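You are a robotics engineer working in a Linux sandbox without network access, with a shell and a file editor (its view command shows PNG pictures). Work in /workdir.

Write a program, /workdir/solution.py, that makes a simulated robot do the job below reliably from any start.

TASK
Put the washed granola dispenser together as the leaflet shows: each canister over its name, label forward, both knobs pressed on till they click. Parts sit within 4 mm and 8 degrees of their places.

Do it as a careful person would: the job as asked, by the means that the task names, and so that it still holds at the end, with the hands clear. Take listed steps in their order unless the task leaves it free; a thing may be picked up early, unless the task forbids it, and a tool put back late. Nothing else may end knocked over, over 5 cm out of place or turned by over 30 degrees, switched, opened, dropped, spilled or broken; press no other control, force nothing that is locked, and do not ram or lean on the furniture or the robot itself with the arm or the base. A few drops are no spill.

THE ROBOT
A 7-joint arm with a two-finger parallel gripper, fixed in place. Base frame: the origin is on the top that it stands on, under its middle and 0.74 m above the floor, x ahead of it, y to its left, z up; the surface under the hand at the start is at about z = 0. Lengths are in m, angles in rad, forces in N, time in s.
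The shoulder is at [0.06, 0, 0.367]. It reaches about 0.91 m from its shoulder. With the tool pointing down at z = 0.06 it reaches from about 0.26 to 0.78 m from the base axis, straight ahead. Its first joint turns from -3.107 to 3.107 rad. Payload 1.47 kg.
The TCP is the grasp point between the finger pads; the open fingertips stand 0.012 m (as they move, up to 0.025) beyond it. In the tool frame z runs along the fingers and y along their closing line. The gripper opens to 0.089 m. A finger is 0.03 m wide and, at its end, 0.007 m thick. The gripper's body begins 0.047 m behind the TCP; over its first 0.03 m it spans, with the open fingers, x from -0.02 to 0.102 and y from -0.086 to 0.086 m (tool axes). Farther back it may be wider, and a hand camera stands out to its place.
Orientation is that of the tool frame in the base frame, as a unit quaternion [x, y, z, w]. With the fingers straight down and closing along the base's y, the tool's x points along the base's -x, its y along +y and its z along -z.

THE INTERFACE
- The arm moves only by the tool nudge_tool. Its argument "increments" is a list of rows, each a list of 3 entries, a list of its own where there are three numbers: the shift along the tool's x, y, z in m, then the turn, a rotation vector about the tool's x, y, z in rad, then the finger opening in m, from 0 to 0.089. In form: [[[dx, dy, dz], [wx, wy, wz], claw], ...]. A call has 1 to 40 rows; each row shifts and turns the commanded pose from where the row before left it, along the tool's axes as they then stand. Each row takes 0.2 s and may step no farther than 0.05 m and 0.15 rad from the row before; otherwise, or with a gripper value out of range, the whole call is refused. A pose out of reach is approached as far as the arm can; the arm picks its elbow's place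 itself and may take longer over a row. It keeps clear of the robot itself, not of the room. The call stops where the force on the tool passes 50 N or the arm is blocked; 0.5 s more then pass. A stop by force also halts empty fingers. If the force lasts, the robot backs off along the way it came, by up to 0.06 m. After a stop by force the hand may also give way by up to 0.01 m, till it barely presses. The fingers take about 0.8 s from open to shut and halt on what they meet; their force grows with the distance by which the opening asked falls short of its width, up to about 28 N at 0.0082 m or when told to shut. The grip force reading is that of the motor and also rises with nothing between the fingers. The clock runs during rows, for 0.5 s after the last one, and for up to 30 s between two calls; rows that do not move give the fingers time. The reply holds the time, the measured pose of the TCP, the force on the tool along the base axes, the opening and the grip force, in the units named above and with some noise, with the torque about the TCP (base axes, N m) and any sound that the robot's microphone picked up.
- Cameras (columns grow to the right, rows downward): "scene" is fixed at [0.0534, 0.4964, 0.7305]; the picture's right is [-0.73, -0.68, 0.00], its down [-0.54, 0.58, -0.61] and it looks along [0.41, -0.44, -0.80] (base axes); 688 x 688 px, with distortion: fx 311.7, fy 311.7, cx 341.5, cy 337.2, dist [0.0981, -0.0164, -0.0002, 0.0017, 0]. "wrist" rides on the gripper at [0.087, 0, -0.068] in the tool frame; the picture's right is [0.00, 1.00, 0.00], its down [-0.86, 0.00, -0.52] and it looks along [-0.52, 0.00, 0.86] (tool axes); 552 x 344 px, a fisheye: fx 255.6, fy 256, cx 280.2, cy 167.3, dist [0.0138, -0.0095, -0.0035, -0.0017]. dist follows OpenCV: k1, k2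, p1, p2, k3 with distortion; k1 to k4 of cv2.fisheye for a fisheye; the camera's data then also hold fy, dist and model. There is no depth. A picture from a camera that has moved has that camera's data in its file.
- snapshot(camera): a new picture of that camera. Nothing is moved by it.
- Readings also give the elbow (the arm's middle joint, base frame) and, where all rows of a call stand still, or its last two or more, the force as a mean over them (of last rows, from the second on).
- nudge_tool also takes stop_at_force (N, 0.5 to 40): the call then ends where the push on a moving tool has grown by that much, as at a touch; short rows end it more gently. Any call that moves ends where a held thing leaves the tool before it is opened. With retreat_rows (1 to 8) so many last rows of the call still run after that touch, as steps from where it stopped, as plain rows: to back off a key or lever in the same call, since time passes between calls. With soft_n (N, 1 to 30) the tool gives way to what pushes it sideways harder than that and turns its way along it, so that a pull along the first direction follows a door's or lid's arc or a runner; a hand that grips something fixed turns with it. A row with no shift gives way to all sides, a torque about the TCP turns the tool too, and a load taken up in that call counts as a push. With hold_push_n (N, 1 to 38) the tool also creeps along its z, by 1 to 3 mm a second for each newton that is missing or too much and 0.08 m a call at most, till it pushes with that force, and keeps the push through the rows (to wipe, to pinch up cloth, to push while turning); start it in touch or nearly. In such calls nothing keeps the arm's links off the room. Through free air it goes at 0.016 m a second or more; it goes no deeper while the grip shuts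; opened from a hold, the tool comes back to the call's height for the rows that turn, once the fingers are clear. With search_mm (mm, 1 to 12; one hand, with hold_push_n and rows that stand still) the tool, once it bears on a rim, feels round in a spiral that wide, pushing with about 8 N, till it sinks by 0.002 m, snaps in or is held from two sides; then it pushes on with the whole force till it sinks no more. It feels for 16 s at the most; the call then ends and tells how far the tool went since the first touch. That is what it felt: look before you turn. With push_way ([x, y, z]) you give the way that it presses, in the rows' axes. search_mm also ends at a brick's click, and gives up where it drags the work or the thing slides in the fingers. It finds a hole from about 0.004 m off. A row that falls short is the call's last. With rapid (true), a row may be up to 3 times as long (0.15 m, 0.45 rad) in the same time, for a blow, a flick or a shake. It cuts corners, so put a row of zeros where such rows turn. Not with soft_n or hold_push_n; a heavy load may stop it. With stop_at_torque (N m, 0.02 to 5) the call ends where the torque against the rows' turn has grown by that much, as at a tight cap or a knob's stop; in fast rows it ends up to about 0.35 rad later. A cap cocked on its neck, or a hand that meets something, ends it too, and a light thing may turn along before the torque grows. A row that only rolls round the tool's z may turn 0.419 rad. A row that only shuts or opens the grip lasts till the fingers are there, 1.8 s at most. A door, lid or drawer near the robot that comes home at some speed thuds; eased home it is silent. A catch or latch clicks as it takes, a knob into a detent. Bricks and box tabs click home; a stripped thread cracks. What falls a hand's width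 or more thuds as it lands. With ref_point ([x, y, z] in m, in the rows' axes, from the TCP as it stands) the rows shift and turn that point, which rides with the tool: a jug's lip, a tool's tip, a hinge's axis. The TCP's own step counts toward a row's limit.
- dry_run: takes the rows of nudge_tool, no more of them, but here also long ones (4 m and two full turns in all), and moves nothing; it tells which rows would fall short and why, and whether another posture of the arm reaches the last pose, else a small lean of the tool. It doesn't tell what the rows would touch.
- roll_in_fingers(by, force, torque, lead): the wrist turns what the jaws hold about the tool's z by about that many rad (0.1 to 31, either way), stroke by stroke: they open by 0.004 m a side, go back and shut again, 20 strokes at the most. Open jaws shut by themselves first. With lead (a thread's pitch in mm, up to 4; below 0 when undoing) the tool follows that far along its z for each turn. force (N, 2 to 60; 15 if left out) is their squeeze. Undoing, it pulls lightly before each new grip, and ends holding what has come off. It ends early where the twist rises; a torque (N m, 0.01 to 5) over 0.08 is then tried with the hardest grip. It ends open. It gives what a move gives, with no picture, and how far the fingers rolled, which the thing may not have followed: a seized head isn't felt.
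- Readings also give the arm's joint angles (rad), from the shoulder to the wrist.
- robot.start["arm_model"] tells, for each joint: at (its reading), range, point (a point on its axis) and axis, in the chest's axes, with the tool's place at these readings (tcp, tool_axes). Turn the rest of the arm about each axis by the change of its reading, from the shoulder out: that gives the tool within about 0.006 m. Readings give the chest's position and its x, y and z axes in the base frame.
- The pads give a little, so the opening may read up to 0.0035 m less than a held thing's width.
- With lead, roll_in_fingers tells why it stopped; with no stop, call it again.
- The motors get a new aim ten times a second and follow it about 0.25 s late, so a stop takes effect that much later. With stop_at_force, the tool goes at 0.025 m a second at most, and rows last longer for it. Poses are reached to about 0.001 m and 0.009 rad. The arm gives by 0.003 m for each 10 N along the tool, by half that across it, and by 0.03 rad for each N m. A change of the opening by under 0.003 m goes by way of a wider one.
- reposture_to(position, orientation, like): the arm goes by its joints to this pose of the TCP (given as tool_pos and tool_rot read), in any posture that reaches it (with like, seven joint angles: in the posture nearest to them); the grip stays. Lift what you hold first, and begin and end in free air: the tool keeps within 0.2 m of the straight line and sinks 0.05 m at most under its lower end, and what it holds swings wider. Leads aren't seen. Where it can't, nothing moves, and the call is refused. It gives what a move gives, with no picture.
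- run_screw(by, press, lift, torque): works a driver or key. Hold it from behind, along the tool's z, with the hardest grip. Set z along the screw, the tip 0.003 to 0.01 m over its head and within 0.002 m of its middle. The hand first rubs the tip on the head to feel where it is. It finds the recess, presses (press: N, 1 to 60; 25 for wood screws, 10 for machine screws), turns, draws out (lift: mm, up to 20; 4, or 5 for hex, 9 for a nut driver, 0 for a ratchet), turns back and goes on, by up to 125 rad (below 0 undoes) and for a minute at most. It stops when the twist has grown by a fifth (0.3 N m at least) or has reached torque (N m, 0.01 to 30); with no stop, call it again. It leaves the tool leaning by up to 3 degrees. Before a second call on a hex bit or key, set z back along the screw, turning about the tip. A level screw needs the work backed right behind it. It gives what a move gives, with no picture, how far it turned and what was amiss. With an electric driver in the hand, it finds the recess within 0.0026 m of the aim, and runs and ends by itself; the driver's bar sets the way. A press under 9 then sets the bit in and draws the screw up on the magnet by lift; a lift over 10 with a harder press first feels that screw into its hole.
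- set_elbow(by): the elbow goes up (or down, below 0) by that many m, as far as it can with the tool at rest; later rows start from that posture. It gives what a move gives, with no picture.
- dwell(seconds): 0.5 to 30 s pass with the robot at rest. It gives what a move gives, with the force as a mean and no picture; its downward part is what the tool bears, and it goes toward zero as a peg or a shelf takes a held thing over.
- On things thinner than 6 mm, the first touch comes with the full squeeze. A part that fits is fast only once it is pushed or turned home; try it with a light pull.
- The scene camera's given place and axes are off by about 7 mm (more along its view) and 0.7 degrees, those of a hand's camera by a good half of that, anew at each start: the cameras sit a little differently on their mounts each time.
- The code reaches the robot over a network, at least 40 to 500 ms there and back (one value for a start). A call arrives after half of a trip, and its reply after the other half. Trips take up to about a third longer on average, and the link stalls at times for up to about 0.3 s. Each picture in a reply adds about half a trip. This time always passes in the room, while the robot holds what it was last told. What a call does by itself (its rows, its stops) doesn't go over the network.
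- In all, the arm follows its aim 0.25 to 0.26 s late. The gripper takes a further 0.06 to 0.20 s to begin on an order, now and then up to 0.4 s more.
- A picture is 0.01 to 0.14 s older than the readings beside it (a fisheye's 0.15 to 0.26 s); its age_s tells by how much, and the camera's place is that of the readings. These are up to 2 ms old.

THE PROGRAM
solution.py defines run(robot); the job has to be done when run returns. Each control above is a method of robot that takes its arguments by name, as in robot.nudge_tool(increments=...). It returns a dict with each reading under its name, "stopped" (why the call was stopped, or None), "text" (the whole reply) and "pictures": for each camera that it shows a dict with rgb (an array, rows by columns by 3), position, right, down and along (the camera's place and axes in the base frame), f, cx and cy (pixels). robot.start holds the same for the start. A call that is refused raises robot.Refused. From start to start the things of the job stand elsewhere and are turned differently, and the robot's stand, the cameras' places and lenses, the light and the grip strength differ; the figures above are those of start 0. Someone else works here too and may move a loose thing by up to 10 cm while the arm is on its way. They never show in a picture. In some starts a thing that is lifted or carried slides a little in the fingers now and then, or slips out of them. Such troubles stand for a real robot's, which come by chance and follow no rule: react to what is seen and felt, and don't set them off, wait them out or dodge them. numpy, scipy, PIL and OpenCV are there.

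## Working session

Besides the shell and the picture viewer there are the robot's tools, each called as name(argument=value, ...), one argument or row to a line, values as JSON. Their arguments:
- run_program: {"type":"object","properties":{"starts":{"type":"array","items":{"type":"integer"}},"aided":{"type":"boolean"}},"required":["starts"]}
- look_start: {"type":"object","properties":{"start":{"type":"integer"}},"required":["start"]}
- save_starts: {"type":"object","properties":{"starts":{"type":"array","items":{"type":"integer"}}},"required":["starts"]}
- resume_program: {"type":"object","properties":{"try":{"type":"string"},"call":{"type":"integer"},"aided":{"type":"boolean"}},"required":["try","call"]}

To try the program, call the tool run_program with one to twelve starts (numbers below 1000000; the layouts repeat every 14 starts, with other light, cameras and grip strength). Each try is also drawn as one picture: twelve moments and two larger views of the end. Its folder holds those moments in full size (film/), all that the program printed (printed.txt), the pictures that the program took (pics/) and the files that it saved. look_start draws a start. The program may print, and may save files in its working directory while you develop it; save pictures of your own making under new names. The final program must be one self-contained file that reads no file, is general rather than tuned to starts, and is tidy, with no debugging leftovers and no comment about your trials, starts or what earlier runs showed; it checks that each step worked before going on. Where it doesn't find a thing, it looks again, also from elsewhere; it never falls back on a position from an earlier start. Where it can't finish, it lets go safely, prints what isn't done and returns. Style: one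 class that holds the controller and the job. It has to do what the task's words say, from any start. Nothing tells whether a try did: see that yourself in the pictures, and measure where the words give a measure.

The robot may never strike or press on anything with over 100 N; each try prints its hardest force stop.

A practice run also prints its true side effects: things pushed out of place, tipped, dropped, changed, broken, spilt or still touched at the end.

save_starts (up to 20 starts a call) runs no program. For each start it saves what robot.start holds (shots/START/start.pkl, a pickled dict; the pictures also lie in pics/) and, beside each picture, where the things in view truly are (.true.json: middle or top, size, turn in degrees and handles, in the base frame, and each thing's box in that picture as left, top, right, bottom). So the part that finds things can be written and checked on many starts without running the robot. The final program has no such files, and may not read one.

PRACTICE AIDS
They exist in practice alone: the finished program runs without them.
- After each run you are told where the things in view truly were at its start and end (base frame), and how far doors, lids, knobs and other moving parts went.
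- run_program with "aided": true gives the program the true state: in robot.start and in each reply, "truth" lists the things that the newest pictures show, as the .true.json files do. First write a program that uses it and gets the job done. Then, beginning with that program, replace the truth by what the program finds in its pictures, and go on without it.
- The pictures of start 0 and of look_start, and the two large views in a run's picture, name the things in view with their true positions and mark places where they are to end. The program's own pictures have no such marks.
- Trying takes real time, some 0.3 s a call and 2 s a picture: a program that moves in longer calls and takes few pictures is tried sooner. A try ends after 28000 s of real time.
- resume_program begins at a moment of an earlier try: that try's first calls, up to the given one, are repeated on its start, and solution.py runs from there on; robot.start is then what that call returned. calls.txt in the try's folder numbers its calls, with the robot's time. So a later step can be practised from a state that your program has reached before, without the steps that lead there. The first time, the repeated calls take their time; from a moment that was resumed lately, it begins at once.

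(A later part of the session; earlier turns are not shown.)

```bash
cd /workdir; cat src/b_vision.py | head -330
```

```text
# ---------------------------------------------------------------- how the things look

def ring(half_x, half_y, z, corner=0.0, centre=(0, 0), steps=4):
    """Corners of a level rectangle in mm, rounded by the radius `corner`."""
    points = []
    for k, (sx, sy) in enumerate(((1, 1), (-1, 1), (-1, -1), (1, -1))):
        for angle in (k + np.linspace(0, 1, steps + 1 if corner else 1)) * np.pi / 2:
            points.append([centre[0] + sx * (half_x - corner) + corner * np.cos(angle),
                           centre[1] + sy * (half_y - corner) + corner * np.sin(angle), z])
    return np.array(points)


def square(half, z, corner=0.0):
    return ring(half, half, z, corner)


def disc(radius, z):
    return ring(radius, radius, z, radius, steps=6)


def block(*limits):
    return np.array(list(product(*np.reshape(limits, (3, 2)))), float)


def turned(points, axis, angle):
    return transform(pose(turn=axis * angle), points)


def walls(*levels, corner=0.0):
    """The four walls of a square tube with levels (inner half, outer half, height)."""
    points = np.vstack([outline for inner, outer, z in levels
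                        for outline in (square(inner, z), square(outer, z, corner))])
    wall = points[points[:, 0] > np.abs(points[:, 1]) - 1e-6]
    return [turned(wall, Z, k * np.pi / 2) for k in range(4)]


def upright(half_x, y, low, high):
    """Corners of a rectangle that faces the front."""
    return np.array([[-half_x, y, low], [half_x, y, low], [half_x, y, high], [-half_x, y, high]], float)


def planes_of(corners):
    return np.unique(ConvexHull(corners).equations.round(6), axis=0)


def stacked(solids):
    """The planes of convex solids as one array, and where each solid's planes begin."""
    return np.concatenate(solids), np.cumsum([0] + [len(planes) for planes in solids[:-1]])


def facing(model, eyes, chosen=slice(None)):
    """Which edge points can show as edges from eyes given in the thing's frame."""
    first, second = (eyes @ faces.T > (faces * model.points[chosen]).sum(axis=1)
                     for faces in model.faces[:, chosen])
    return (first ^ second) | (((first & second) | model.clear) & ~model.smooth[chosen])


def make_model(solids, marks=(), shade=(), colour=None, clear=False, spacing=3.0):
    """Edge points of a thing made of convex solids (given by their corners, in mm).

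    `marks` are printed outlines with the way they face, `shade` are solids that only hide,
    and `colour` names a colour and points that show it. A clear thing hides nothing."""
    lines = [(a, b, way, way) for outline, way in marks for a, b in zip(outline, np.roll(outline, 1, axis=0))]
    for corners in solids:
        hull = ConvexHull(corners)
        for k, neighbours in enumerate(hull.neighbors):
            for other in neighbours[neighbours > k]:
                if hull.equations[k, :3] @ hull.equations[other, :3] < 0.999:
                    a, b = hull.points[np.intersect1d(hull.simplices[k], hull.simplices[other])]
                    lines.append((a, b, hull.equations[k, :3], hull.equations[other, :3]))
    samples = [(a + (b - a) * (k + 0.5) / count, unit(b - a), first, second) for a, b, first, second in lines
               for count in [round(np.linalg.norm(b - a) / spacing + 0.05)] for k in range(count)]
    points, tangents, first, second = np.array(samples, float).transpose(1, 0, 2)
    bend = (first * second).sum(axis=1)
    printed, smooth = bend > 0.9995, (bend > 0.9) & (bend <= 0.9995)
    planes, starts = stacked([planes_of(corners) for corners in (*solids, *shade)])
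    out = unit(first + second)
    angles = np.linspace(0, 2 * np.pi, 16, endpoint=False)[:, None, None] + 0.1
    around = points + 0.3 * (np.cos(angles) * out + np.sin(angles) * np.cross(out, tangents))
    buried = (np.maximum.reduceat(around @ planes[:, :3].T + planes[:, 3], starts, axis=2) < 0).any(axis=2)
    share = buried.mean(axis=0)
    keep = printed | np.where(smooth, ~buried[0], (np.abs(share - 0.5) > 0.04) & (share < 0.9))
    model = SimpleNamespace(
        points=points[keep] * MM, tangents=tangents[keep], faces=np.stack([first, second])[:, keep],
        smooth=smooth[keep], clear=clear, corners=np.concatenate(solids) * MM,
        solids=[planes_of(corners * MM) for corners in (shade if clear else (*solids, *shade))], colour=colour)
    random = np.random.default_rng(0)
    shows = facing(model, unit(random.normal(size=(100, 3)) + Z)).mean(axis=0)
    model.order = np.argsort(random.random(len(shows)) / (shows + 0.02))
    return model


def prism(*outlines):
    return np.vstack(outlines)


def stand_model():
    solids = [prism(ring(144.3, 72.9, 0.6, 8), ring(144.3, 72.9, 10.9, 8))]
    marks, shade = [], [block(-17, 17, 35, 66, 0, 122), block(-98, 98, 32, 52, 106, 122)]
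    for x in (-CUP_X / MM, CUP_X / MM):
        cup = [*walls((31.2, 33.3, 101.3), (31.2, 33.3, 134.8)), *walls((26, 31.2, 101.3), (26, 31.2, 113.8)),
               block(-16, 16, 31.2, 33.3, 134.8, 158.6)]
        solids += [corners + (x, CUP_Y / MM, 0) for corners in cup]
        shade.append(block(x - 45, x + 45, -53.5, 38.4, 10, 13))
        marks += [(ring(45.1, 46.2, 13.3, centre=(x, -7.6)), Z), (upright(30, -35.6, 101.8, 127.4) + X * x, -Y)]
        marks += [(ring(36, 2, 13.3, centre=(x, 12 * k - 43.6)), Z) for k in range(7)]
    return make_model(solids, marks, shade, spacing=5)


def housing_model():
    inner, outer, top = 26.15, 28.9, 50.1
    solids = [block(side * inner, side * outer, -outer, outer, 0, top) for side in (-1, 1)]
    for wall in ((inner, outer), (-inner, -outer)):
        solids.append(block(-inner, inner, *wall, 0, 21))
        for side in (-1, 1):
            solids.append(block(side * 4.6, side * inner, *wall, 21, 37.6))
            solids.append(prism(block(side * 4.6, side * inner, *wall, 37.6, 37.6),
                                block(side * 8, side * inner, *wall, top, top)))
    return make_model(solids)


def wheel_model():
    vanes = [turned(block(4, 21.9, -23.9, 23.9, -0.8, 0.8), Y, k * np.pi / 3) for k in range(6)]
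    shaft, hub = (turned(prism(disc(radius, front), disc(radius, back)), X, -np.pi / 2)
                  for radius, front, back in ((3.5, -49.3, 29.5), (6, -23.9, 23.9)))
    return make_model([*vanes, shaft], shade=[hub], colour=("red", ring(8, 16, 0)))


MODELS = {
    "stand": stand_model(),
    "table": make_model([block(-650, 650, -348, 348, -20, 0)], spacing=12),
    "leaflet": make_model([np.array([[x, y, z] for x in (-210, 210) for y, z in ((0, 0), (142, 264), (142, 260))])],
                          spacing=12),
    "spout": make_model([*walls((24.4, 28.85, 28.5), (24.4, 28.85, 38.4), corner=3),
                         *walls((14.4, 16.3, 0), (24.4, 25.4, 28.5), corner=1)], colour=("dark", square(17, 30))),
    "housing": housing_model(),
    "wheel": wheel_model(),
    "knob": make_model([prism(disc(17.45, 1), *[disc(14.45 + 3 * np.cos(bend), 18.6 + 3 * np.sin(bend))
                                                  for bend in np.linspace(0, np.pi / 2, 5)])],
                       [(disc(11.2, 21.8), Z)], colour=("dark", disc(14, 10)), spacing=2.5),
    "canister": make_model([prism(square(51.75, 48.6, 7), square(51.75, 135.3, 7)),
                            prism(square(51.75, 48.6, 7), square(26, 12.4, 2)),
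                            prism(square(31.85, 0), square(31.85, 12.6))],
                           [(upright(40, -52.3, 70.2, 115.1), -Y), (square(49.6, 135.3, 5), Z)],
                           colour=("label", upright(28, -52, 78, 107)), clear=True, spacing=5),
    "lid": make_model([prism(square(52.8, 7.5, 8.5), square(52.8, 9.9, 8.5), square(50.8, 11.8, 6.5)),
                       prism(square(47.4, 0, 6.8), square(47.4, 7.5, 6.8)), prism(disc(11.9, 11.8), disc(11.9, 30.7))],
                      colour=("dark", square(32, 8))),
}


# In how many turns a thing looks nearly the same, and the score that it mostly gets when it is there.
LOOK_ALIKE = {"stand": 2, "housing": 4, "wheel": 2, "canister": 4}
USUAL_SCORE = {"table": 0.5, "stand": 0.75, "leaflet": 0.5,
               "spout": 0.61, "housing": 0.65, "wheel": 0.7, "knob": 0.68, "canister": 0.52, "lid": 0.7}
# How much better than its last place in the fingers another has to fit, to show that a part has slid.
SLIDE_PROOF = {"spout": 0.1, "housing": 0.1, "wheel": 0.03, "knob": 0.1, "canister": 0.1, "lid": 0.1}


def middle_of(kind):
    return np.zeros(3) if kind == "wheel" else Z * MODELS[kind].corners[:, 2].max() / 2


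def resting(kind, *turns):
    """A pose in which a part lies on the table, its middle over the origin; turns are in degrees."""
    place = np.eye(4)
    for axis, degrees in turns:
        place = pose(turn=axis * np.radians(degrees)) @ place
    low = transform(place, MODELS[kind].corners)[:, 2].min()
    return shifted(place, -transform(place, middle_of(kind)) * (1, 1, 0) - Z * low * (bool(turns) or kind == "wheel"))


# The ways in which each part can lie: the upright one first.
RESTS = {kind: [resting(kind)] + [resting(kind, *turns) for turns in others] for kind, others in {
    "table": [], "stand": [], "leaflet": [],
    "wheel": [[(X, -70.6)]],
    "spout": [[(Y, 66.2)], [(Y, 180)]],
    "housing": [[(X, 90)], [(Y, 90)], [(X, 180)]],
    "knob": [[(Y, 90)], [(Y, 180)]],
    "canister": [[(Z, 90 * k), (X, 90)] for k in range(4)] + [[(X, 180)]],
    "lid": [[(X, 154.4)], [(Z, 45), (X, 161.5)], [(X, 180)]]}.items()}
# Ways in which a fallen part may lie, too unsteady to set it down in.
TIPPED = {"canister": [resting("canister", (Z, 90 * k), (X, 68.5)) for k in range(4)]}
# Ways to set a part down, the most upright first: how it is held then, and how it comes to lie.
SET_DOWNS = {kind: [(rest, rest) for rest in sorted(rests, key=lambda rest: -rest[2, 2])] for kind, rests in RESTS.items()}
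SET_DOWNS["spout"].insert(2, (resting("spout", (Y, 100)), RESTS["spout"][1]))


# ---------------------------------------------------------------- pictures

FIELD = 1.03
DIRECTIONS = 8


def camera_pose(picture):
    return pose_from_axes(picture["position"], unit(picture["right"]), unit(picture["down"]), unit(picture["along"]))


def contrast_weight(contrast):
    """From 0 for grain to 1 for a clear edge; `contrast` is the relative change for each pixel."""
    contrast = np.maximum(contrast - 0.008, 0)
    return contrast / (contrast + 0.02)


def edge_maps(rgb):
    """For each direction, how much nearer than its surroundings each pixel is to an edge that runs square to it."""
    image = np.log(cv2.GaussianBlur(rgb, (0, 0), 0.8) + 20)
    dx, dy = (cv2.Sobel(image, cv2.CV_32F, *order, scale=1 / 8) for order in ((1, 0), (0, 1)))
    angles = np.arange(DIRECTIONS) * np.pi / DIRECTIONS
    slopes = [np.sqrt(((dx * float(np.cos(a)) + dy * float(np.sin(a))) ** 2).mean(axis=2)) for a in angles]
    maps = []
    for k, angle in enumerate(angles):
        line = np.zeros((3, 3), np.uint8)
        column, row = round(np.cos(angle)), round(np.sin(angle))
        line[1 + row, 1 + column] = line[1 - row, 1 - column] = 1
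        crest = slopes[k] >= cv2.dilate(slopes[k], line)
        thin = crest * contrast_weight(slopes[k] - 1.3 * slopes[k - DIRECTIONS // 2])
        maps.append(np.max([share * cv2.dilate(thin, cv2.getStructuringElement(cv2.MORPH_ELLIPSE, (size, size)))
                            for size, share in ((1, 1), (3, 0.9), (5, 0.65), (7, 0.3))], axis=0))
    return np.array([127 * (near - cv2.blur(near, (25, 25))) for near in maps]).astype(np.int8)


def make_view(picture, tool, opening, mount_error):
    rgb = picture["rgb"].astype(np.float32)
    hand = np.concatenate([finger_boxes(opening), palm_boxes(opening)[:4]]) + np.array([[-1.5], [1.5]]) * MM
    return SimpleNamespace(
        rgb=rgb, edges=edge_maps(rgb), given=camera_pose(picture), camera=camera_pose(picture) @ mount_error,
        focal=(float(picture["f"]), float(picture["fy"])), dist=[float(k) for k in picture["dist"]],
        centre=(float(picture["cx"]), float(picture["cy"])), tool=tool, hand=box_solids(hand))


def box_solids(solids):
    return [np.column_stack([np.vstack([np.eye(3), -np.eye(3)]), np.concatenate([-high, low])])
            for low, high in solids]


def pixels_of(view, x, y, z):
    """Columns and rows of points in the camera's frame, and whether they are in the picture."""
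    radius = np.sqrt(x * x + y * y) + 1e-9
    angle = np.minimum(np.arctan2(radius, z), 1.3)
    squared, (k1, k2, k3, k4) = angle * angle, view.dist[:4]
    scale = angle * (1 + squared * (k1 + squared * (k2 + squared * (k3 + squared * k4)))) / radius
    column, row = x * scale * view.focal[0] + view.centre[0], y * scale * view.focal[1] + view.centre[1]
    height, width = view.rgb.shape[:2]
    return column, row, (angle < FIELD) & (column > 4) & (column < width - 5) & (row > 4) & (row < height - 5)


def project(view, points):
    column, row, inside = pixels_of(view, *transform(inverse(view.camera), points).T)
    return np.stack([column, row], axis=-1), inside


def hidden(points, eye, place, solids):
    """Which points are hidden from the eye by convex solids that stand at a pose."""
    if not len(solids) or not len(points):
        return np.zeros(len(points), bool)
    planes, starts = stacked(solids)
    points, eye = transform(inverse(place), points), transform(inverse(place), eye)
    outside = points @ planes[:, :3].T + planes[:, 3] + 0.15 * MM
    rate = unit(eye - points) @ planes[:, :3].T + 1e-12
    reach = -outside / rate
    enter = np.maximum(np.maximum.reduceat(np.where(rate < 0, reach, -np.inf), starts, axis=1), 0)
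    leave = np.minimum.reduceat(np.where(rate > 0, reach, np.inf), starts, axis=1)
    return ((leave > enter) & (enter < np.linalg.norm(eye - points, axis=1, keepdims=True))).any(axis=1)


def in_sight(view, points, others):
    """Which points the picture shows, past the hand, the robot's foot and other things."""
    seen = project(view, points)[1]
    screens = [(view.tool, view.hand), (np.eye(4), box_solids(PEDESTAL))]
    for place, solids in screens + [(thing.pose, MODELS[thing.kind].solids) for thing in others]:
        seen[seen] = ~hidden(points[seen], view.camera[:3, 3], place, solids)
    return seen


def visible_edges(view, kind, place, others):
    """Indices of the edge points of a thing that a picture shows."""
    model, eye = MODELS[kind], view.camera[:3, 3]
    chosen = np.flatnonzero(facing(model, transform(inverse(place), eye)))
    points = transform(place, model.points[chosen])
    clear = (points[:, 2] > -0.002) & ~hidden(points, eye, place, model.solids)
    return chosen[clear][in_sight(view, points[clear], others)]


def edge_scores(view, kind, places, chosen):
    """For many poses: the summed evidence of the chosen edge points, and how many could show."""
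    model = MODELS[kind]
    local = (inverse(view.camera).astype(np.float32)[:3] @ places).transpose(1, 0, 2)
    x, y, z = local @ np.vstack([model.points[chosen].T, np.ones(len(chosen))]).astype(np.float32)
    dx, dy, dz = local[..., :3] @ model.tangents[chosen].T.astype(np.float32)
    column, row, inside = pixels_of(view, x, y, z)
    distance = np.sqrt(x * x + y * y + z * z)
    receding = (dz + (x * dx + y * dy + z * dz) / distance) / (z + distance + 1e-6)
    direction = np.arctan2(dx - x * receding, y * receding - dy) * (DIRECTIONS / np.pi) + (DIRECTIONS + 0.5)
    height, width = view.rgb.shape[:2]
    index = ((direction.astype(np.int32) % DIRECTIONS * height + (row + 0.5).astype(np.int32)) * width
             + (column + 0.5).astype(np.int32))
    shown = inside & facing(model, -(local[..., :3] * local[..., 3:]).sum(axis=0), chosen)
    return (view.edges.take(index, mode="clip") * shown).sum(axis=1) / 127, shown.sum(axis=1)


def nearest_edges(view, pixels, normals, reach):
    """How far along each normal the likeliest edge lies, in pixels, and its weight."""
    steps = np.arange(-reach - 2.5, reach + 2.6, 0.25)
    profile = 0
    for side in (-1, 0, 1):
        grid = pixels[:, None] + steps[:, None] * normals[:, None] + side * (normals[:, None, ::-1] * (1, -1))
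        profile = profile + cv2.remap(view.rgb, grid.astype(np.float32), None, cv2.INTER_CUBIC) / 3
    slope = 4 * np.sqrt((gaussian_filter1d(profile, 2.5, axis=1, order=1) ** 2).mean(axis=2))
    weight = contrast_weight(slope / (profile.mean(axis=2) + 20))
    crest = (slope > np.roll(slope, 1, axis=1)) & (slope >= np.roll(slope, -1, axis=1)) & (np.abs(steps) <= reach)
    best = np.clip((crest * weight * np.exp(-(steps / reach) ** 2)).argmax(axis=1), 1, len(steps) - 2)
    each = np.arange(len(best))
    before, top, after = (slope[each, best + k] for k in (-1, 0, 1))
    fraction = np.clip(0.5 * (before - after) / np.minimum(before - 2 * top + after, -1e-9), -0.5, 0.5)
    return steps[best] + 0.25 * fraction, weight[each, best] * crest[each, best]


def crowding(pixels):
    """For each point, how many fall on the same spot of the picture; together they count as one."""
    _, spots, counts = np.unique(pixels // 2.5 @ (1, 1000), return_inverse=True, return_counts=True)
    return counts[spots]


def freedom(axes, shifts, turns, pivot):
    """Likely small motions, as twists: shifts along and turns about the columns of `axes` through a pivot."""
    axes = np.asarray(axes)[:3, :3].T
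    return np.vstack([np.hstack([np.reshape(shifts, (-1, 1)) * axes, np.zeros((3, 3))]),
```

```bash
cd /workdir; cat src/b_vision.py | tail -n +331
```

```text
                      np.reshape(turns, (-1, 1)) * np.hstack([np.cross(pivot, axes), axes])])


CAMERA_PLAY = freedom(np.eye(3), [0.005] * 3, [0.008] * 3, np.zeros(3))


def twisted(twists):
    """The motions (4 x 4) of twists."""
    generators = generators_of(twists)
    motion = term = np.eye(4)
    for k in range(1, 10):
        term = term @ generators / k
        motion = motion + term
    return motion


def refine(views, things, freedoms, others=(), camera_freedom=None, reaches=(3, 2.5, 2, 1.5, 1.5)):
    """Moves things within their freedoms till their edges meet those in the pictures.

    Each thing gets its new pose, a score from 0 to 1 and the number of its edge points that
    were in sight. With `camera_freedom` the camera's seat is fitted too, and its change returned."""
    bases = [*freedoms, np.zeros((6, 6)) if camera_freedom is None else camera_freedom]
    starts, cameras = [thing.pose for thing in things], [view.camera for view in views]
    amounts = np.zeros((len(bases), 6))
    for turn, reach in enumerate(reaches):
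        if turn in (0, 2):
            chosen = [[visible_edges(view, thing.kind, thing.pose, [t for t in (*things, *others) if t is not thing])
                       for view in views] for thing in things]
        rows, offsets, weights = [np.zeros((0, amounts.size))], [[]], [[]]
        for k, thing in enumerate(things):
            model, evidence, outline = MODELS[thing.kind], 0, 1e-9
            for view, indices in zip(views, chosen[k]):
                if len(indices) < 4:
                    continue
                points = transform(thing.pose, model.points[indices])
                pixels = project(view, points)[0]
                slopes = np.stack([project(view, points + 1e-5 * axis)[0] - pixels for axis in np.eye(3)], 2) / 1e-5
                along = (slopes @ (model.tangents[indices] @ thing.pose[:3, :3].T)[..., None])[..., 0]
                normals = unit(along[:, ::-1] * (1, -1))
                offset, weight = nearest_edges(view, pixels, normals, reach)
                pull = (normals[:, None] @ slopes)[:, 0]
                row = np.zeros((len(indices), len(bases), 6))
                row[:, k] = np.hstack([pull, np.cross(points, pull)]) @ bases[k].T
                pull, points = pull @ view.camera[:3, :3], transform(inverse(view.camera), points)
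                row[:, -1] = -np.hstack([pull, np.cross(points, pull)]) @ bases[-1].T
                rows.append(row.reshape(len(row), -1))
                offsets.append(offset)
                weights.append(weight)
                share = 1 / crowding(pixels)
                evidence, outline = evidence + share @ (weight * np.exp(-0.5 * offset ** 2)), outline + share.sum()
            thing.seen = sum(len(indices) for indices in chosen[k])
            thing.score = evidence / outline * thing.seen / (thing.seen + 10)
        rows, offsets, weights = np.concatenate(rows), np.concatenate(offsets), np.concatenate(weights)
        step = np.zeros(amounts.size)
        for _ in range(4):
            trust = weights / (1 + ((offsets - rows @ step) / (0.3 * reach)) ** 2)
            step = np.linalg.solve(rows.T * trust @ rows + np.eye(amounts.size),
                                   rows.T @ (trust * offsets) - amounts.ravel())
        amounts += step.reshape(amounts.shape)
        motions = [twisted(amount @ basis) for amount, basis in zip(amounts, bases)]
        for thing, start, motion in zip(things, starts, motions):
            thing.pose = motion @ start
        for view, camera in zip(views, cameras):
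            view.camera = camera @ motions[-1]
    return twisted(amounts[-1] @ bases[-1])


def colours_at(views, points, others):
    """Mean log colour (red, green, blue) at points, over the pictures that show them, near ones first."""
    total, weight = np.zeros(3), 1e-9
    for view in views:
        seen = points[in_sight(view, points, others)]
        if len(seen):
            pixels = project(view, seen)[0]
            column, row = np.rint(pixels).astype(int).T
            area = cv2.contourArea(cv2.convexHull(pixels.astype(np.float32)))
            total, weight = total + area * np.log(view.rgb[row, column] + 10).mean(axis=0), weight + area
    return total / weight


def tint(views, thing, others):
    """How clearly, from 0 to 1, a thing shows the colours that it should."""
    name, points = MODELS[thing.kind].colour or (None, disc(0, 0))
    red, green, blue = colours_at(views, transform(thing.pose, points * MM), others)
    if name == "dark":
        radius, under = 1.9 * size_of(thing.kind) / MM, thing.pose[:3, 3] * (1, 1, 0)
        shades = (colours_at(views, under + disc(radius + more, 0) * MM, others)[1] for more in (0, 50, 100))
        clear = min((next(filter(None, shades), 0) - green - 0.3) / 0.4, 1)
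    else:
        clear = {"red": (red - green - 0.2) / 0.3, "label": (green - blue) / 0.2, None: 1}[name]
    if thing.kind == "knob":
        cap, socket = (colours_at(views, transform(thing.pose, disc(8, z) * MM), [thing, *others])[1] for z in (22.2, 0.5))
        clear *= np.clip(0.5 + ((cap or green + 0.3) - (socket or green + 0.3)) / 0.5, 0, 1)
    return float(np.clip(clear, 0, 1))


def tray_shade(views, stand):
    """The log brightness of the stand's white drip trays."""
    rims = np.vstack([ring(41, 42, 13.5, 3, (side * CUP_X / MM, -7.6)) for side in (-1, 1)])
    return colours_at(views, transform(stand.pose, rims * MM), [stand])[1]


def tint_on_stand(views, thing, stand, others):
    """How clearly a part over a cup shows its colour: a wheel is red, a spout's dark funnel hides the white tray."""
    if thing.kind != "spout":
        return tint(views, thing, others) if thing.kind in ("wheel", "canister") else 1.0
    funnel = transform(thing.pose, np.vstack([disc(radius, 3 * radius - 40) for radius in (16, 18, 20)]) * MM)
    return float(np.clip((tray_shade(views, stand) - colours_at(views, funnel, [stand, thing])[1] - 0.3) / 0.5, 0, 1))


def colour_credit(views, thing, others):
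    return 0.5 + 0.5 * tint(views, thing, others)


def sift(views, kind, places, stages, sight=None, order=None):
    """Sifts poses by their edges in stages of (edge points used, poses kept), and gives the best first.

    `sight` tells for each picture which of the poses it shows, `order` which edge points to use."""
    places, kept, first = np.asarray(places, np.float32), np.arange(len(places)), 0
    evidence, shown = np.zeros(len(places)), np.zeros(len(places))
    for count, keep in stages:
        for k, view in enumerate(views):
            chosen = (MODELS[kind].order if order is None else order[k])[first:count]
            batch = kept if sight is None else kept[sight[k][kept]]
            for part in np.array_split(batch, len(batch) * len(chosen) // 16000 + 1):
                found, tried = edge_scores(view, kind, places[part], chosen)
                evidence[part] += found
                shown[part] += tried
        kept, first = kept[np.argsort(-evidence[kept] / (shown[kept] + 0.25 * count + 1e-3))[:keep]], count
    return kept


def new_thing(kind, place):
    return SimpleNamespace(kind=kind, pose=place, score=0.0, seen=0, moves=0, hinders=[])


def size_of(kind):
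    return np.linalg.norm(MODELS[kind].points - middle_of(kind), axis=1).mean()


def on_table(place, shift=0.004, turn=0.08, lift=0.0, tilt=0.0):
    return freedom(np.eye(3), (shift, shift, lift), (tilt, tilt, turn), place[:3, 3])


def likeness(thing):
    """About 1 for a thing that is there, under 0.6 for one that is not."""
    return thing.score / USUAL_SCORE[thing.kind]


def fit_near(views, kind, starts, steps, counts, play, others, tries=1):
    """The best fit from a grid of poses round each start: `counts` times each twist of `steps`, both ways.

    The likeliest few poses are refined within the freedom `play`."""
    amounts = np.array(list(product(*[range(-count, count + 1) for count in counts])))
    amounts = amounts[np.argsort(np.abs(amounts).sum(axis=1), kind="stable")]
    motions, shuffle, fits = twisted(amounts @ steps), np.random.default_rng(0).permutation, []
    for start in starts:
        order = [shuffle(visible_edges(view, kind, start, others)) for view in views]
        ranked = sift(views, kind, motions @ start, ((50, len(motions) // 8 + 20), (400, 300)), order=order)
        for _ in range(tries):
            if len(ranked):
                fits.append(new_thing(kind, motions[ranked[0]] @ start))
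                refine(views, fits[-1:], [play], others, reaches=(3, 2.5, 2, 1.5, 1.5) if play.any() else ())
                ranked = ranked[np.abs(amounts[ranked] - amounts[ranked[0]]).max(axis=1) > 2]
    return max(fits, key=likeness)


def rolls_of(kind, place):
    """The poses in which a part may be when its axis is at a pose: a wheel's vanes may stand at any turn."""
    return [place @ pose(turn=Y * np.radians(roll)) for roll in ((0, -12, 12, -24, 24) if kind == "wheel" else (0,))]


def look_alikes(kind):
    """The turns of a thing, in its own frame, that hardly change its outline."""
    if kind == "knob":
        return [np.eye(4), pose(2 * middle_of(kind), Y * np.pi)]
    return spins(LOOK_ALIKE.get(kind, 1))[:LOOK_ALIKE.get(kind, 1) // SYMMETRY[kind] or 1]


def best_look_alike(views, kind, place, play, others):
    """Refines a thing in each of the turns in which it looks nearly the same, and gives the best."""
    variants = [new_thing(kind, place @ turn) for turn in look_alikes(kind)]
    for thing in variants:
        refine(views, [thing], [play], others, reaches=(2.5, 2, 1.5))
        thing.score *= colour_credit(views, thing, others)
    return max(variants, key=likeness)


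def fit_on_table(views, kind, place, step, others):
    """Fits a thing that lies on the table from a rough pose."""
    loose = 0.0 if abs(place[2, 2]) > 0.999 else 1.0
    play = on_table(place, lift=0.001 * loose, tilt=0.03 * loose)
    rough = fit_near(views, kind, [place], on_table(place, step / 3, step / 3 / size_of(kind)),
                     (3, 3, 0, 0, 0, 0 if kind == "knob" and not loose else 3), 0 * play, others)
    return best_look_alike(views, kind, rough.pose, play, others)


def fit_leaning(views, thing, others):
    """The fit of a fallen thing, or a clearly better one in which it leans on something."""
    kind, middle = thing.kind, transform(thing.pose, middle_of(thing.kind))
    near = sorted(views, key=lambda view: -len(visible_edges(view, kind, thing.pose, others))
                  / np.linalg.norm(view.camera[:3, 3] - middle))[:3]
    step, play = size_of(kind) / 16, freedom(np.eye(3), [0.003] * 3, [0.06] * 3, middle)
    rough = fit_near(near, kind, [shifted(thing.pose, Z * 2 * step)], freedom(np.eye(3), [step] * 3, [0.08] * 3, middle),
                     (4, 4, 2, 5, 5, 2), play, others, tries=3)
    leaning = best_look_alike(views, kind, rough.pose, play, others)
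    return leaning if likeness(leaning) > max(likeness(thing) + 0.12, 0.75) else thing


def find(views, kind, cells, step, others, rests=None, yaws=None, tries=4):
    """The likeliest things of a kind that lie over the given table points, best first."""
    radius, turns = size_of(kind), []
    for rest in rests or RESTS[kind][:1]:
        low, high = yaws or (0, 2 * np.pi / (SYMMETRY[kind] if abs(rest[2, 2]) > 0.999 else 1))
        count = int((high - low) * radius / (1.3 * step)) + 1
        turns += [pose(turn=Z * yaw) @ rest for yaw in np.linspace(low, high, count, endpoint=False)]
    sight = np.array([in_sight(view, cells + Z * (0.015 + middle_of(kind)[2]), others) for view in views])
    cells, sight, left = cells[sight.any(axis=0)], sight[:, sight.any(axis=0)], [np.zeros((0, 4, 4))]
    for turn in turns if len(cells) else ():
        places = shifted(np.tile(turn.astype(np.float32), (len(cells), 1, 1)), cells)
        left.append(places[sift(views, kind, places, ((20, len(cells) // 12 + 50), (80, 60)), sight)])
    left, found = np.concatenate(left).astype(float), []
    middles = left[:, :3, :3] @ middle_of(kind) + left[:, :3, 3]
    order = sift(views, kind, left, ((400, len(left)),), [in_sight(view, middles + Z * 0.015, others) for view in views])
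    while len(order) and len(found) < tries:
        found.append(fit_on_table(views, kind, left[order[0]], step, others))
        apart = np.linalg.norm(middles[order] - middles[order[0]], axis=1) > max(0.6 * radius, 0.015)
        order = order[apart | (left[order, :3, 2] @ left[order[0], :3, 2] < 0.5)]
    return sorted(found, key=lambda thing: -thing.score)


def coarse_view(view, kind, stand):
    """A picture at half its size, in which only the edges beside a part's colour count."""
    rgb = cv2.resize(view.rgb, None, fx=0.5, fy=0.5, interpolation=cv2.INTER_AREA)
    red, green, _ = np.log(rgb + 10).transpose(2, 0, 1)
    name, _ = MODELS[kind].colour or (None, None)
    coloured = {"dark": green < tray_shade([view], stand) - 1, "red": red > green + 0.3}.get(name, green > 0)
    edges = np.where(cv2.dilate(coloured.astype(np.uint8), np.ones((5, 5))), edge_maps(rgb), np.int8(-40))
    changes = dict(rgb=rgb, edges=edges, focal=[f / 2 for f in view.focal], centre=[c / 2 - 0.25 for c in view.centre])
    return SimpleNamespace(**{**vars(view), **changes})


def find_askew(views, kind, top, stand, others, random):
    """The likeliest parts of a kind that lie, turned in any way, on what has its top at a pose."""
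    size, middle, coarse = size_of(kind), middle_of(kind), [coarse_view(view, kind, stand) for view in views]
    cells = transform(top, np.array(list(product(range(-3, 4), range(-3, 4), range(-3, 5)))) * size / 5)
    turns = np.array([pose(turn=turn) @ pose(-middle) for turn in Rotation.from_quat(random.normal(size=(4000, 4))).as_rotvec()])
    left = []
    for cell in cells:
        left += list(shifted(turns, cell)[sift(coarse, kind, shifted(turns, cell), ((20, 200), (80, 20)))])
    left, found = np.array(left)[sift(coarse, kind, left, ((400, 300),))], []
    while len(left) and len(found) < 10:
        fit, pivot = new_thing(kind, left[0]), transform(left[0], middle)
        for pictures, step in ((coarse, 0.09), (views, 0.03)):
            fit = fit_near(pictures, kind, [fit.pose], freedom(np.eye(3), [step * size] * 3, [step] * 3, pivot),
                           (2, 2, 3, 2, 2, 2), freedom(np.eye(3), [0.003] * 3, [0.08] * 3, pivot), others)
        fit.score *= tint_on_stand(views, fit, stand, others)
        found.append(fit)
        left = left[(np.linalg.norm((left - left[0])[:, :3, 3], axis=1) > 0.35 * size) | (left[:, :3, 2] @ left[0, :3, 2] < 0.93)]
    return found


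def calibrate(views, stand, others):
    """Fits the stand and the camera's true seat on the hand to the pictures, and gives that seat's error."""
    corners, sightings = box_points(HULLS["stand"][:3], 1), []
    for view in views:
        seen = fit_near([view], "stand", [stand.pose], on_table(stand.pose, 0.0025, 0.015, lift=0.005),
                        (6, 6, 3, 0, 0, 2), on_table(stand.pose, lift=0.004, tilt=0.01), others)
        if seen.score > 0.5 and seen.seen > 400:
            sightings.append((view.camera, transform(inverse(view.camera) @ seen.pose, corners)))

    def gaps(amounts):
        error, place = twisted(amounts[:6] @ CAMERA_PLAY), twisted(amounts[6:] @ on_table(stand.pose)) @ stand.pose
        misses = [transform(camera @ error, points) - transform(place, corners) for camera, points in sightings]
        return np.concatenate([np.ravel(misses) / 0.004, amounts])

    best = least_squares(gaps, np.zeros(12), loss="soft_l1").x
    stand.pose = twisted(best[6:] @ on_table(stand.pose)) @ stand.pose
    for view in views:
        view.camera = view.camera @ twisted(best[:6] @ CAMERA_PLAY)
    refine(views, [stand], [on_table(stand.pose)], others, CAMERA_PLAY, reaches=(3, 3, 2.5, 2, 1.5, 1.5))
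    return inverse(views[0].given) @ views[0].camera


def redness(views, points, others):
    red, green, _ = colours_at(views, points, others)
    return red - green


def table_grid(place, half_x, half_y, step):
    """Points on the table round a pose."""
    xs, ys = (np.arange(-half, half + step / 2, step) for half in (half_x, half_y))
    grid = np.stack(np.meshgrid(xs, ys, [0.0]), axis=-1).reshape(-1, 3)
    return transform(pose(place[:3, 3] * (1, 1, 0), Z * yaw_of(place)), grid)
```

```bash
cd /workdir; sed -n 1,360p src/c_job.py
```

```text
# ---------------------------------------------------------------- the controller and the job

class Assembler:
    """Finds the stand and the parts, and fits the parts in the leaflet's order.

    A step that goes wrong raises RuntimeError; the job then takes stock and tries again."""

    def __init__(self, robot):
        self.robot = robot
        self.reading = robot.start
        self.arm = arm_from(robot.start)
        self.opening = FULL_OPENING
        self.mount = inverse(self.tool) @ camera_pose(robot.start["pictures"]["wrist"])
        self.mount_error = np.eye(4)
        self.random = np.random.default_rng(0)
        self.unexplored_height = HULLS["leaflet"][..., 2].max()
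        self.table = self.stand = self.held = None
        self.things = []
        self.fitted = {}
        self.red_side = None
        self.clicked = False
        self.lost_at = []
        self.mirages = []
        self.vain_searches = 0
        self.tried_grasps = []
        self.unchecked = []

    # ---- moving

    @property
    def tool(self):
        return pose(self.reading["tool_pos"], Rotation.from_quat(self.reading["tool_rot"]).as_rotvec())

    @property
    def joints(self):
        return np.array(self.reading["joint angles"])

    def heed(self, reading):
        """Keeps a reply, and checks that a held part is still there. False if the call was stopped."""
        self.reading = reading
        self.clicked |= bool(re.search(r"heard:.*(snap|click)", reading["text"]))
        if self.held and "left the tool" in str(reading["stopped"]):
            self.reading = self.robot.nudge_tool(increments=[[[0, 0, 0], [0, 0, 0], 0]] * 3)
        if self.held and self.reading["opening"] < 0.4 * self.held.site.width:
            lost, self.held = self.held, None
            self.forget(lost, self.tool)
            raise RuntimeError(f"the {lost.kind} slipped out of the fingers")
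        return not reading["stopped"]

    def send(self, rows, **options):
        return all(self.heed(self.robot.nudge_tool(increments=rows[first:first + 40], **options))
                   for first in range(0, len(rows), 40))

    def move(self, target, step=0.02, touch=None, share=1.0):
        """Goes straight to a pose, or a share of the way; with `touch` (N) it ends at a contact. False if stopped."""
        start = self.tool
        shift, turn = share * (target - start)[:3, 3], share * turn_of(inverse(start) @ target)
        count = int(max(np.linalg.norm(shift) / step, np.linalg.norm(turn) / min(0.12, 8 * step))) + 1
        rows = []
        for k in range(count):
            axes = (start @ pose(turn=turn * k / count))[:3, :3]
            rows.append([(shift @ axes / count).tolist(), (turn / count).tolist(), self.opening])
        return self.send(rows, **({"stop_at_force": touch} if touch else {}))

    def feel_way(self, target, step=0.004):
        """Goes to a pose where things are close; False if something is in the way."""
        return self.move(target, step, touch=4) or self.move(target, 0.001, touch=4)

    def settle(self, target):
        """Takes out the error left after a move, in shares, since part of it is only the arm's wobble."""
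        for share in (0.6, 0.35):
            self.move(target, 0.004, share=share)

    def grip(self, opening):
        self.opening = float(np.clip(opening, 0, FULL_OPENING))
        self.send([[[0, 0, 0], [0, 0, 0], self.opening]] * 3)

    def travel(self, route, target):
        """Goes through postures to a pose: by the joints in the open, and feeling its way where things are close."""
        if route is None:
            raise RuntimeError("there is no clear way")
        legs = list(zip(route, route[1:]))
        while legs:
            path = np.linspace(*legs.pop(0), 9)
            tools, room = self.room_along(path)
            places, tight = tools[:, :3, 3], room.min() < 0.012
            if (np.linalg.norm(places[4] - (places[0] + places[8]) / 2) > (0.002 if tight else 0.035)
                    or tight and np.linalg.norm(places[8] - places[0]) > 0.05):
                legs = [(path[0], path[4]), (path[4], path[8])] + legs
                continue
            tool = tools[-1] if legs else target
            try:
                arrived = self.feel_way(tool) if tight else self.heed(self.robot.reposture_to(
                    position=tool[:3, 3].tolist(), like=path[-1].tolist(),
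                    orientation=Rotation.from_matrix(tool[:3, :3]).as_quat().tolist()))
            except self.robot.Refused:
                arrived = all(self.move(step) for step in (*tools[2:-1:2], tool))
            if not arrived or gap_between(self.tool, tool)[0] > 0.015:
                raise RuntimeError("the arm was stopped on its way")

    # ---- planning

    def nearness(self, points, reach, spared=(), absent=()):
        """For rows of points, how far each point is from the nearest thing, if that is within `reach`.

        With any things `spared`, these and the table may be touched; those `absent` are not there."""
        x, y, z = np.ascontiguousarray(points.transpose(2, 0, 1))
        column = np.hypot(x - self.arm.points[0, 0], y - self.arm.points[0, 1]) - BASE_COLUMN_RADIUS
        distance = np.minimum(np.maximum(column, np.abs(z - 0.27) - 0.17), z - self.unexplored_height + 0.02 * bool(spared))
        if self.table:
            distance = np.minimum(distance, TABLE_HALF_Y - (points - self.table.pose[:3, 3]) @ self.table.pose[:3, 1])
        low, high = (np.array([end(along, axis=1) for along in (x, y, z)]).T for end in (np.min, np.max))
        for thing in without(self.obstacles(), *spared, *absent):
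            corners = transform(thing.pose, HULL_CORNERS[thing.kind])
            near = ((low < corners.max(axis=0) + reach) & (high > corners.min(axis=0) - reach)).all(axis=1)
            if near.any():
                distance[near] = np.minimum(distance[near], distance_to_boxes(points[near], thing.pose, HULLS[thing.kind]))
        return distance

    def clearance(self, joints, tools, opening, load=None, load_margin=0.003, spare_fingers=(), spare_load=(), absent=()):
        """For each posture, the room beyond the least allowed around the arm, the hand and a load.

        `load` is (kind, pose or poses in the tool's frame). The fingers and the load may touch what they spare."""
        centres, radii = arm_spheres(self.arm, joints)
        palm, fingers = (transform_each(tools, points) for points in hand_points(round(opening, 3)))
        bodies = [(centres, radii + 0.008, ()), (palm, 0.006, ()), (fingers, 0.001, spare_fingers)]
        if load:
            bodies.append((transform_each(tools @ load[1], HULL_POINTS[load[0]]), load_margin, spare_load))
        rooms = [(self.nearness(points, np.max(margin) + OPEN_ROOM, spared, absent) - margin).min(axis=1)
                 for points, margin, spared in bodies]
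        return np.minimum(np.min(rooms, axis=0), OPEN_ROOM)

    def room_along(self, joints):
        """The tool's poses at some postures, and the room around the robot and what it holds."""
        tools, load = forward(self.arm, joints)[0], self.held and (self.held.kind, self.held.in_hand)
        return tools, self.clearance(joints, tools, max(self.opening, self.reading["opening"]), load)

    def climb_out(self, posture):
        """Postures that lead step by step from a tight place up into the open."""
        steps = [posture]
        for size in np.geomspace(0.03, 0.12, 12):
            tries = steps[-1] + size * self.random.normal(size=(80, 7)) * (0.5, 0.5, 0, 0.7, 1, 1, 1)
            tools, room = self.room_along(tries)
            merit = room + 0.4 * tools[:, 2, 3] - 0.003 * posture_cost(self.arm, tries)
            steps.append(tries[(merit - (joint_room(self.arm, tries).min(axis=1) < 0.07)).argmax()])
        return steps[1:]

    def fall_risk(self, tools):
        """The cost for each metre of carrying a part at some poses: it should stay low and well over the table."""
        if not self.held:
            return np.zeros(len(tools))
        places = (tools @ self.held.in_hand)[:, :3, 3]
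        return np.maximum(places[:, 2] - 0.05, 0.01) * np.interp(self.table_margin(places), [-0.03, 0.03, 0.25], [240, 36, 12])

    def waypoints(self, pair):
        """Postures in the open through which a way between a pair of postures may lead."""
        ends, shares = forward(self.arm, pair)[0], np.clip(self.random.uniform(-0.3, 1.3, (400, 1)), 0, 1)
        blends = pair[0] + shares * (pair[1] - pair[0])
        steps = [Z * 0.04, Z * 0.1, Z * 0.2, Z * 0.3]
        lifted = [shifted(end, step) for end in ends for step in (*steps, -0.06 * end[:3, 2], -0.12 * end[:3, 2])]
        level = forward(self.arm, blends[:80 if self.held else 0])[0]
        level[:, :2, 3] += self.random.normal(size=(len(level), 2)) * 0.08
        level[:, 2, 3] = self.random.uniform(ends[:, 2, 3].min(), ends[:, 2, 3].max() + 0.05, len(level))
        near, reached = solve_joints(self.arm, np.array([*lifted, *level]),
                                     np.vstack([np.repeat(pair, len(lifted) // 2, axis=0), blends[:len(level)]]))
        high = [(turn, shoulder, 0, elbow, 0, elbow - shoulder, roll) for turn in np.linspace(*pair[:, 0], 3)
                for roll in pair[:, 6] for shoulder, elbow in ((-0.5, 1.9), (-0.1, 1.5))]
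        scatter = self.random.normal(size=(400, 7)) * (0.3, 0.35, 0, 0.3, 0.3, 0.4, 0.2) - (0, 0.35, 0, 0.1, 0, 0, 0)
        nodes = np.vstack([near[reached], high, blends + scatter])
        tools, room = self.room_along(nodes)
        usable = ((room > 0.015) & (joint_room(self.arm, nodes).min(axis=1) > 0.1) & (nodes[:, 3] > 0.4)
                  & (nodes[:, 3] < max(*pair[:, 3], 2.3)) & (tools[:, 2, 2] < ends[:, 2, 2].max() + 0.3))
        return nodes[usable][:120 + len(level) // 2]

    def route_to(self, goal):
        """Postures that lead to the posture `goal`: a short way with room to spare, or None."""
        def penalty(first, second):
            path = np.linspace(first, second, int(np.abs(second - first).max() / 0.04) + 3)
            for postures in (path[3::6], path)[len(path) < 12:]:
                tools, room = self.room_along(postures)
                from_ends = np.linalg.norm(tools[:, None, :3, 3] - ends[:, :3, 3], axis=2)
                wanted = np.minimum((end_room - 0.004 + 0.2 * from_ends).min(axis=1), OPEN_ROOM)
                if (room < np.minimum(wanted - 0.1 * from_ends.min(axis=1), 0.008)).any():
                    return np.inf
            length = np.linalg.norm(np.diff(tools[:, :3, 3], axis=0), axis=1).sum()
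            return 150 * max((wanted - room).max(), 0) + length * self.fall_risk(tools).mean()

        pair = np.array([self.joints, goal])
        ends, end_room = self.room_along(pair)
        if penalty(*pair) < 0.4:
            return list(pair)
        nodes = np.vstack([pair, *[self.climb_out(end) for end in pair[end_room < 0.02]], self.waypoints(pair)])
        tools = forward(self.arm, nodes)[0]
        efforts = 0.4 + np.linalg.norm((nodes[:, None] - nodes) * (1, 1.5, 1, 1, 0.5, 0.5, 0.2), axis=2)
        places, risks = tools[:, :3, 3], self.fall_risk(tools)
        lengths = efforts + np.linalg.norm(places[:, None] - places, axis=2) * (risks[:, None] + risks) / 2
        checked, failures = np.zeros(lengths.shape, bool), np.zeros(len(nodes))
        for _ in range(1500):
            before, order = dijkstra(lengths, indices=1, return_predecessors=True)[1], [0]
            if before[0] < 0:
                break
            while order[-1] != 1:
                order.append(before[order[-1]])
            open_legs = [(a, b) for a, b in zip(order, order[1:]) if not checked[a, b]]
            if not open_legs:
                return list(nodes[order])
            a, b = max(open_legs, key=lambda leg: failures[list(leg)].sum())
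            lengths[a, b] = lengths[b, a] = efforts[a, b] + penalty(nodes[a], nodes[b])
            checked[a, b] = checked[b, a] = True
            failures[[a, b]] += np.isinf(lengths[a, b])
        return None

    def rate_paths(self, paths, opening, load=None, **spared):
        """Costs of short tool paths (candidates x points x 4 x 4) and the postures at their ends.

        Each begins at the work and leads away from it; the load counts from its second point on."""
        joints, good = solve_joints(self.arm, paths[:, 0])
        cost, room = np.zeros(len(paths)), np.full(len(paths), np.inf)
        for k in range(paths.shape[1]):
            if k and good.any():
                onward, reached = solve_joints(self.arm, paths[good, k], joints[good], rounds=10)
                reached &= np.abs(onward - joints[good]).max(axis=1) < 0.7
                joints[good] = onward
                good[good] = reached
            if not good.any():
                break
            carried = (load[0], np.broadcast_to(load[1], (len(paths), 4, 4))[good]) if load and k else None
            cost = np.maximum(cost, posture_cost(self.arm, joints))
            room[good] = np.minimum(room[good], self.clearance(joints[good], paths[good, k], opening, carried, **spared))
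            good &= room > 0
        return np.where(good, cost + 1.5 * np.clip(1 - room / 0.012, 0, 1) ** 2, np.inf), joints

    def plan_look(self, point, distance, slants, avoid):
        """The easiest pose and posture in which the hand camera faces a point, away from other viewpoints."""
        turns, slant = map(np.array, zip(*downward_turns(slants, 8)))
        cameras, cost = shifted(turns, point - distance * turns[:, :3, 2]), 3 * np.abs(slant - slants[0])
        tools = cameras @ inverse(self.mount)
        rated, joints = self.rate_paths(tools[:, None], self.opening)
        cost = (cost + rated + 0.25 * np.abs(joints - self.joints).sum(axis=1) + 2 * (1 + tools[:, 2, 2])
                + 3 * (self.clearance(joints, tools, self.opening) < OPEN_ROOM) + 3 * np.maximum(np.abs(joints[:, 0]) - 1.4, 0))
        for view in avoid:
            apart = np.linalg.norm(cameras[:, :3, 3] - view.camera[:3, 3], axis=1)
            cost += 8 * np.maximum(1 - apart / (0.6 * distance), 0)
        for thing in self.obstacles() if avoid else ():
            cost += 6 * hidden(cameras[:, :3, 3], point, thing.pose, box_solids(HULLS[thing.kind]))
        best = cost.argmin()
        return SimpleNamespace(cost=cost[best], tool=tools[best], joints=joints[best])

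    def rate_table_work(self, thing, tools, in_hand, site):
        """For tool poses that take a part or set it down: the cost and the best ways out, empty and loaded."""
        closing, back = tools[:, :3, 1], -tools[:, :3, 2]
        up = unit(Z - closing * closing[:, 2:])
        level = unit(back - up * (back * up).sum(axis=1, keepdims=True))
        outward = unit((tools[:, :3, 3] - self.arm.points[0]) * (1, 1, 0))
        spared = dict(spare_fingers=[thing], spare_load=[thing], absent=[thing] if thing is self.held else [])
        if thing is not self.held:
            spared["spare_load"] += [self.stand, *self.fitted.values()] if self.on_stand(thing) else []
            room = self.nearness(transform_each(thing.pose[None], HULL_POINTS[thing.kind]), OPEN_ROOM, spared["spare_load"])
            spared["load_margin"] = min(room.min() - 0.004, 0.003)
        opening, in_hand = min(site.width + SLACK, FULL_OPENING), np.broadcast_to(in_hand, tools.shape)
        plans = [SimpleNamespace(cost=cost) for cost in self.rate_paths(tools[:, None], opening, **spared)[0]]
        for name, rise, ways in (("empty", up, [up, back] if site.on_rim else [up, back, level]),
                                 ("loaded", Z, [Z, back, level, outward])):
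            best = [SimpleNamespace(cost=np.inf, joints=self.joints) for _ in tools]
            for length, (way, extra) in product((0.06, 0.04), zip(ways, (0, 0.05, 0.6, 0.6))):
                extra += length < 0.06
                live = np.flatnonzero([np.isfinite(plan.cost) and found.cost > plan.cost + extra + 0.4
                                       for plan, found in zip(plans, best)])
                if len(live):
                    load = (thing.kind, in_hand[live]) if name == "loaded" else None
                    paths = way_out(tools, rise, way, length)[live]
                    costs, postures = self.rate_paths(paths, site.width if load else opening, load, **spared)
                    for k, cost, path, joints in zip(live, costs + extra, paths, postures):
                        if cost < best[k].cost:
                            best[k] = SimpleNamespace(cost=cost, path=path, joints=joints)
            for plan, found in zip(plans, best):
                plan.cost = max(plan.cost, found.cost)
                setattr(plan, name, found)
        return plans

    def plan_grasp(self, thing, floors_at, grasp_cost, onward_cost):
        """The cheapest way to take a part, counting what is to be done with it; None if there is none."""
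        best, height = SimpleNamespace(cost=np.inf), self.level_at(thing)
        for site in GRIP_SITES[thing.kind]:
            options = [(cost + grasp_cost(site.unroll @ grasp), place @ grasp, inverse(grasp))
                       for place in thing.pose @ np.array(spins(SYMMETRY[thing.kind]))
                       for grasp, cost in grasps_at(site, [*floors_at(site), level_under(place, height)])]
            options, onward = sorted(options, key=lambda option: option[0]), {}
            while options and options[0][0] < best.cost:
                (costs, tools, in_hands), options = map(np.array, zip(*options[:60])), options[60:]
                plans = self.rate_table_work(thing, tools, in_hands, site)
                for plan, cost, tool, in_hand in zip(plans, costs, tools, in_hands):
                    plan.cost += cost + sum(np.abs((tool - tried) * (1, 1, 1, 20)).max() < 0.3 for tried in self.tried_grasps)
                    plan.site, plan.in_hand = site, in_hand
                for plan in sorted(plans, key=lambda plan: plan.cost):
                    if plan.cost < best.cost:
                        key = plan.in_hand.tobytes()
                        if key not in onward:
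                            onward[key] = onward_cost(plan.in_hand, site)
                        plan.cost += onward[key]
                        best = min(best, plan, key=lambda plan: plan.cost)
        best.rate = lambda: self.rate_table_work(thing, best.empty.path[:1], best.in_hand, best.site)[0].cost
        return best if np.isfinite(best.cost) else None

    def plan_fit(self, kind, side, in_hand, site, absent=()):
        """The best way to bring a held part to its seat: its cost, the symmetry used, the hover pose."""
        seat, turns = self.seat(kind, side), np.array(spins(SYMMETRY[kind])) @ site.unroll
        tools = seat @ turns @ inverse(in_hand)
        first = self.release_height(kind, tools[0], site.width) + 0.002
        paths = np.stack([shifted(tools, seat[:3, 2] * (first + d)) for d in (0, 0.03, HOVER[kind])], axis=1)
        stack = [self.stand, *self.stack_on(side)]
        inside = [self.fitted["housing", side]] if kind == "wheel" else []
        cost, joints = self.rate_paths(paths, site.width + RELEASE, (kind, in_hand),
                                       spare_fingers=inside, spare_load=stack, absent=absent)
        if kind == "knob":
            cost += 2 * np.abs(tools[:, 2, 1]) + (1 + tools[:, 2, 2])
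        best = cost.argmin()
        return SimpleNamespace(cost=cost[best], spin=turns[best], hover=paths[best, -1], joints=joints[best])

    def plan_take_and_fit(self, thing, side):
        return self.plan_grasp(thing, lambda site: site.floors, lambda grasp: fitting_cost(thing.kind, grasp),
                               lambda in_hand, site: self.plan_fit(thing.kind, side, in_hand, site, [thing]).cost)

    def free_spots(self, thing):
        """A few places on the table, with their costs, where a part has room and is easy to take again."""
        cells = table_grid(self.table.pose, TABLE_HALF_X, TABLE_HALF_Y, 0.02)
        size = np.linalg.norm(HULL_POINTS[thing.kind][:, :2], axis=1).max()
        room = np.minimum(self.table_margin(cells), distance_to_boxes(cells + Z * 0.07, np.eye(4), PEDESTAL)) - 0.03
        for other in without(self.things, thing):
            tall = any(transform(part.pose, HULL_CORNERS[part.kind])[:, 2].max() > 0.07 for part in (thing, other))
            room = np.minimum(room, distance_to_boxes(cells + Z * 0.03, other.pose, HULLS[other.kind]) - 0.03 * tall)
        if thing.kind == "canister" and any(kind == "knob" for kind, _ in self.open_places()):
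            room = np.minimum(room, distance_to_boxes(cells, self.stand.pose, KNOB_ROOM))
        radius = np.linalg.norm(cells, axis=1)
        cost = (3 * np.clip(1 - (room - size) / 0.06, 0, 2) ** 2 + 15 * np.maximum(np.abs(radius - 0.48) - 0.1, 0)
                + 2 * np.linalg.norm(cells - thing.pose[:3, 3], axis=1))
        cost[(room < 0.6 * size) | (np.linalg.norm((cells - thing.pose[:3, 3])[:, :2], axis=1) < 0.04 * thing.moves)] = np.inf
        spots = []
        while len(spots) < 5 and np.isfinite(cost.min()):
            spot = cells[cost.argmin()]
            free = not any(self.blocks(new_thing(thing.kind, pose(spot, Z * yaw)), *wanted)
                           for wanted in thing.hinders for yaw in (0, np.pi / 4))
            spots += [(spot, cost.min())] * free
            cost[np.linalg.norm(cells - spot, axis=1) < (0.07 if free else 0.03)] = np.inf
        return spots

    def plan_put(self, thing, rest, in_hand, site, spots):
        """The best way to set a held part down so that it lies like `rest`."""
        if not spots:
            return SimpleNamespace(cost=np.inf)
        places = np.array([shifted(spin @ rest, spot) for spot, _ in spots for spin in spins(12)])
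        plans = self.rate_table_work(thing, places @ inverse(in_hand), in_hand, site)
        for plan, place, extra in zip(plans, places, np.repeat([extra for _, extra in spots], 12)):
            plan.cost += extra + 0.1 * np.abs(plan.loaded.joints - self.joints).sum()
            plan.cost += 1 - place[:3, 1] @ self.stand.pose[:3, 1] if thing.kind == "wheel" else 0
            plan.cost += place[:2, 2] @ unit(place[:2, 3]) + np.linalg.norm(place[:2, 2])
            plan.place = place
        return min(plans, key=lambda plan: plan.cost)
```

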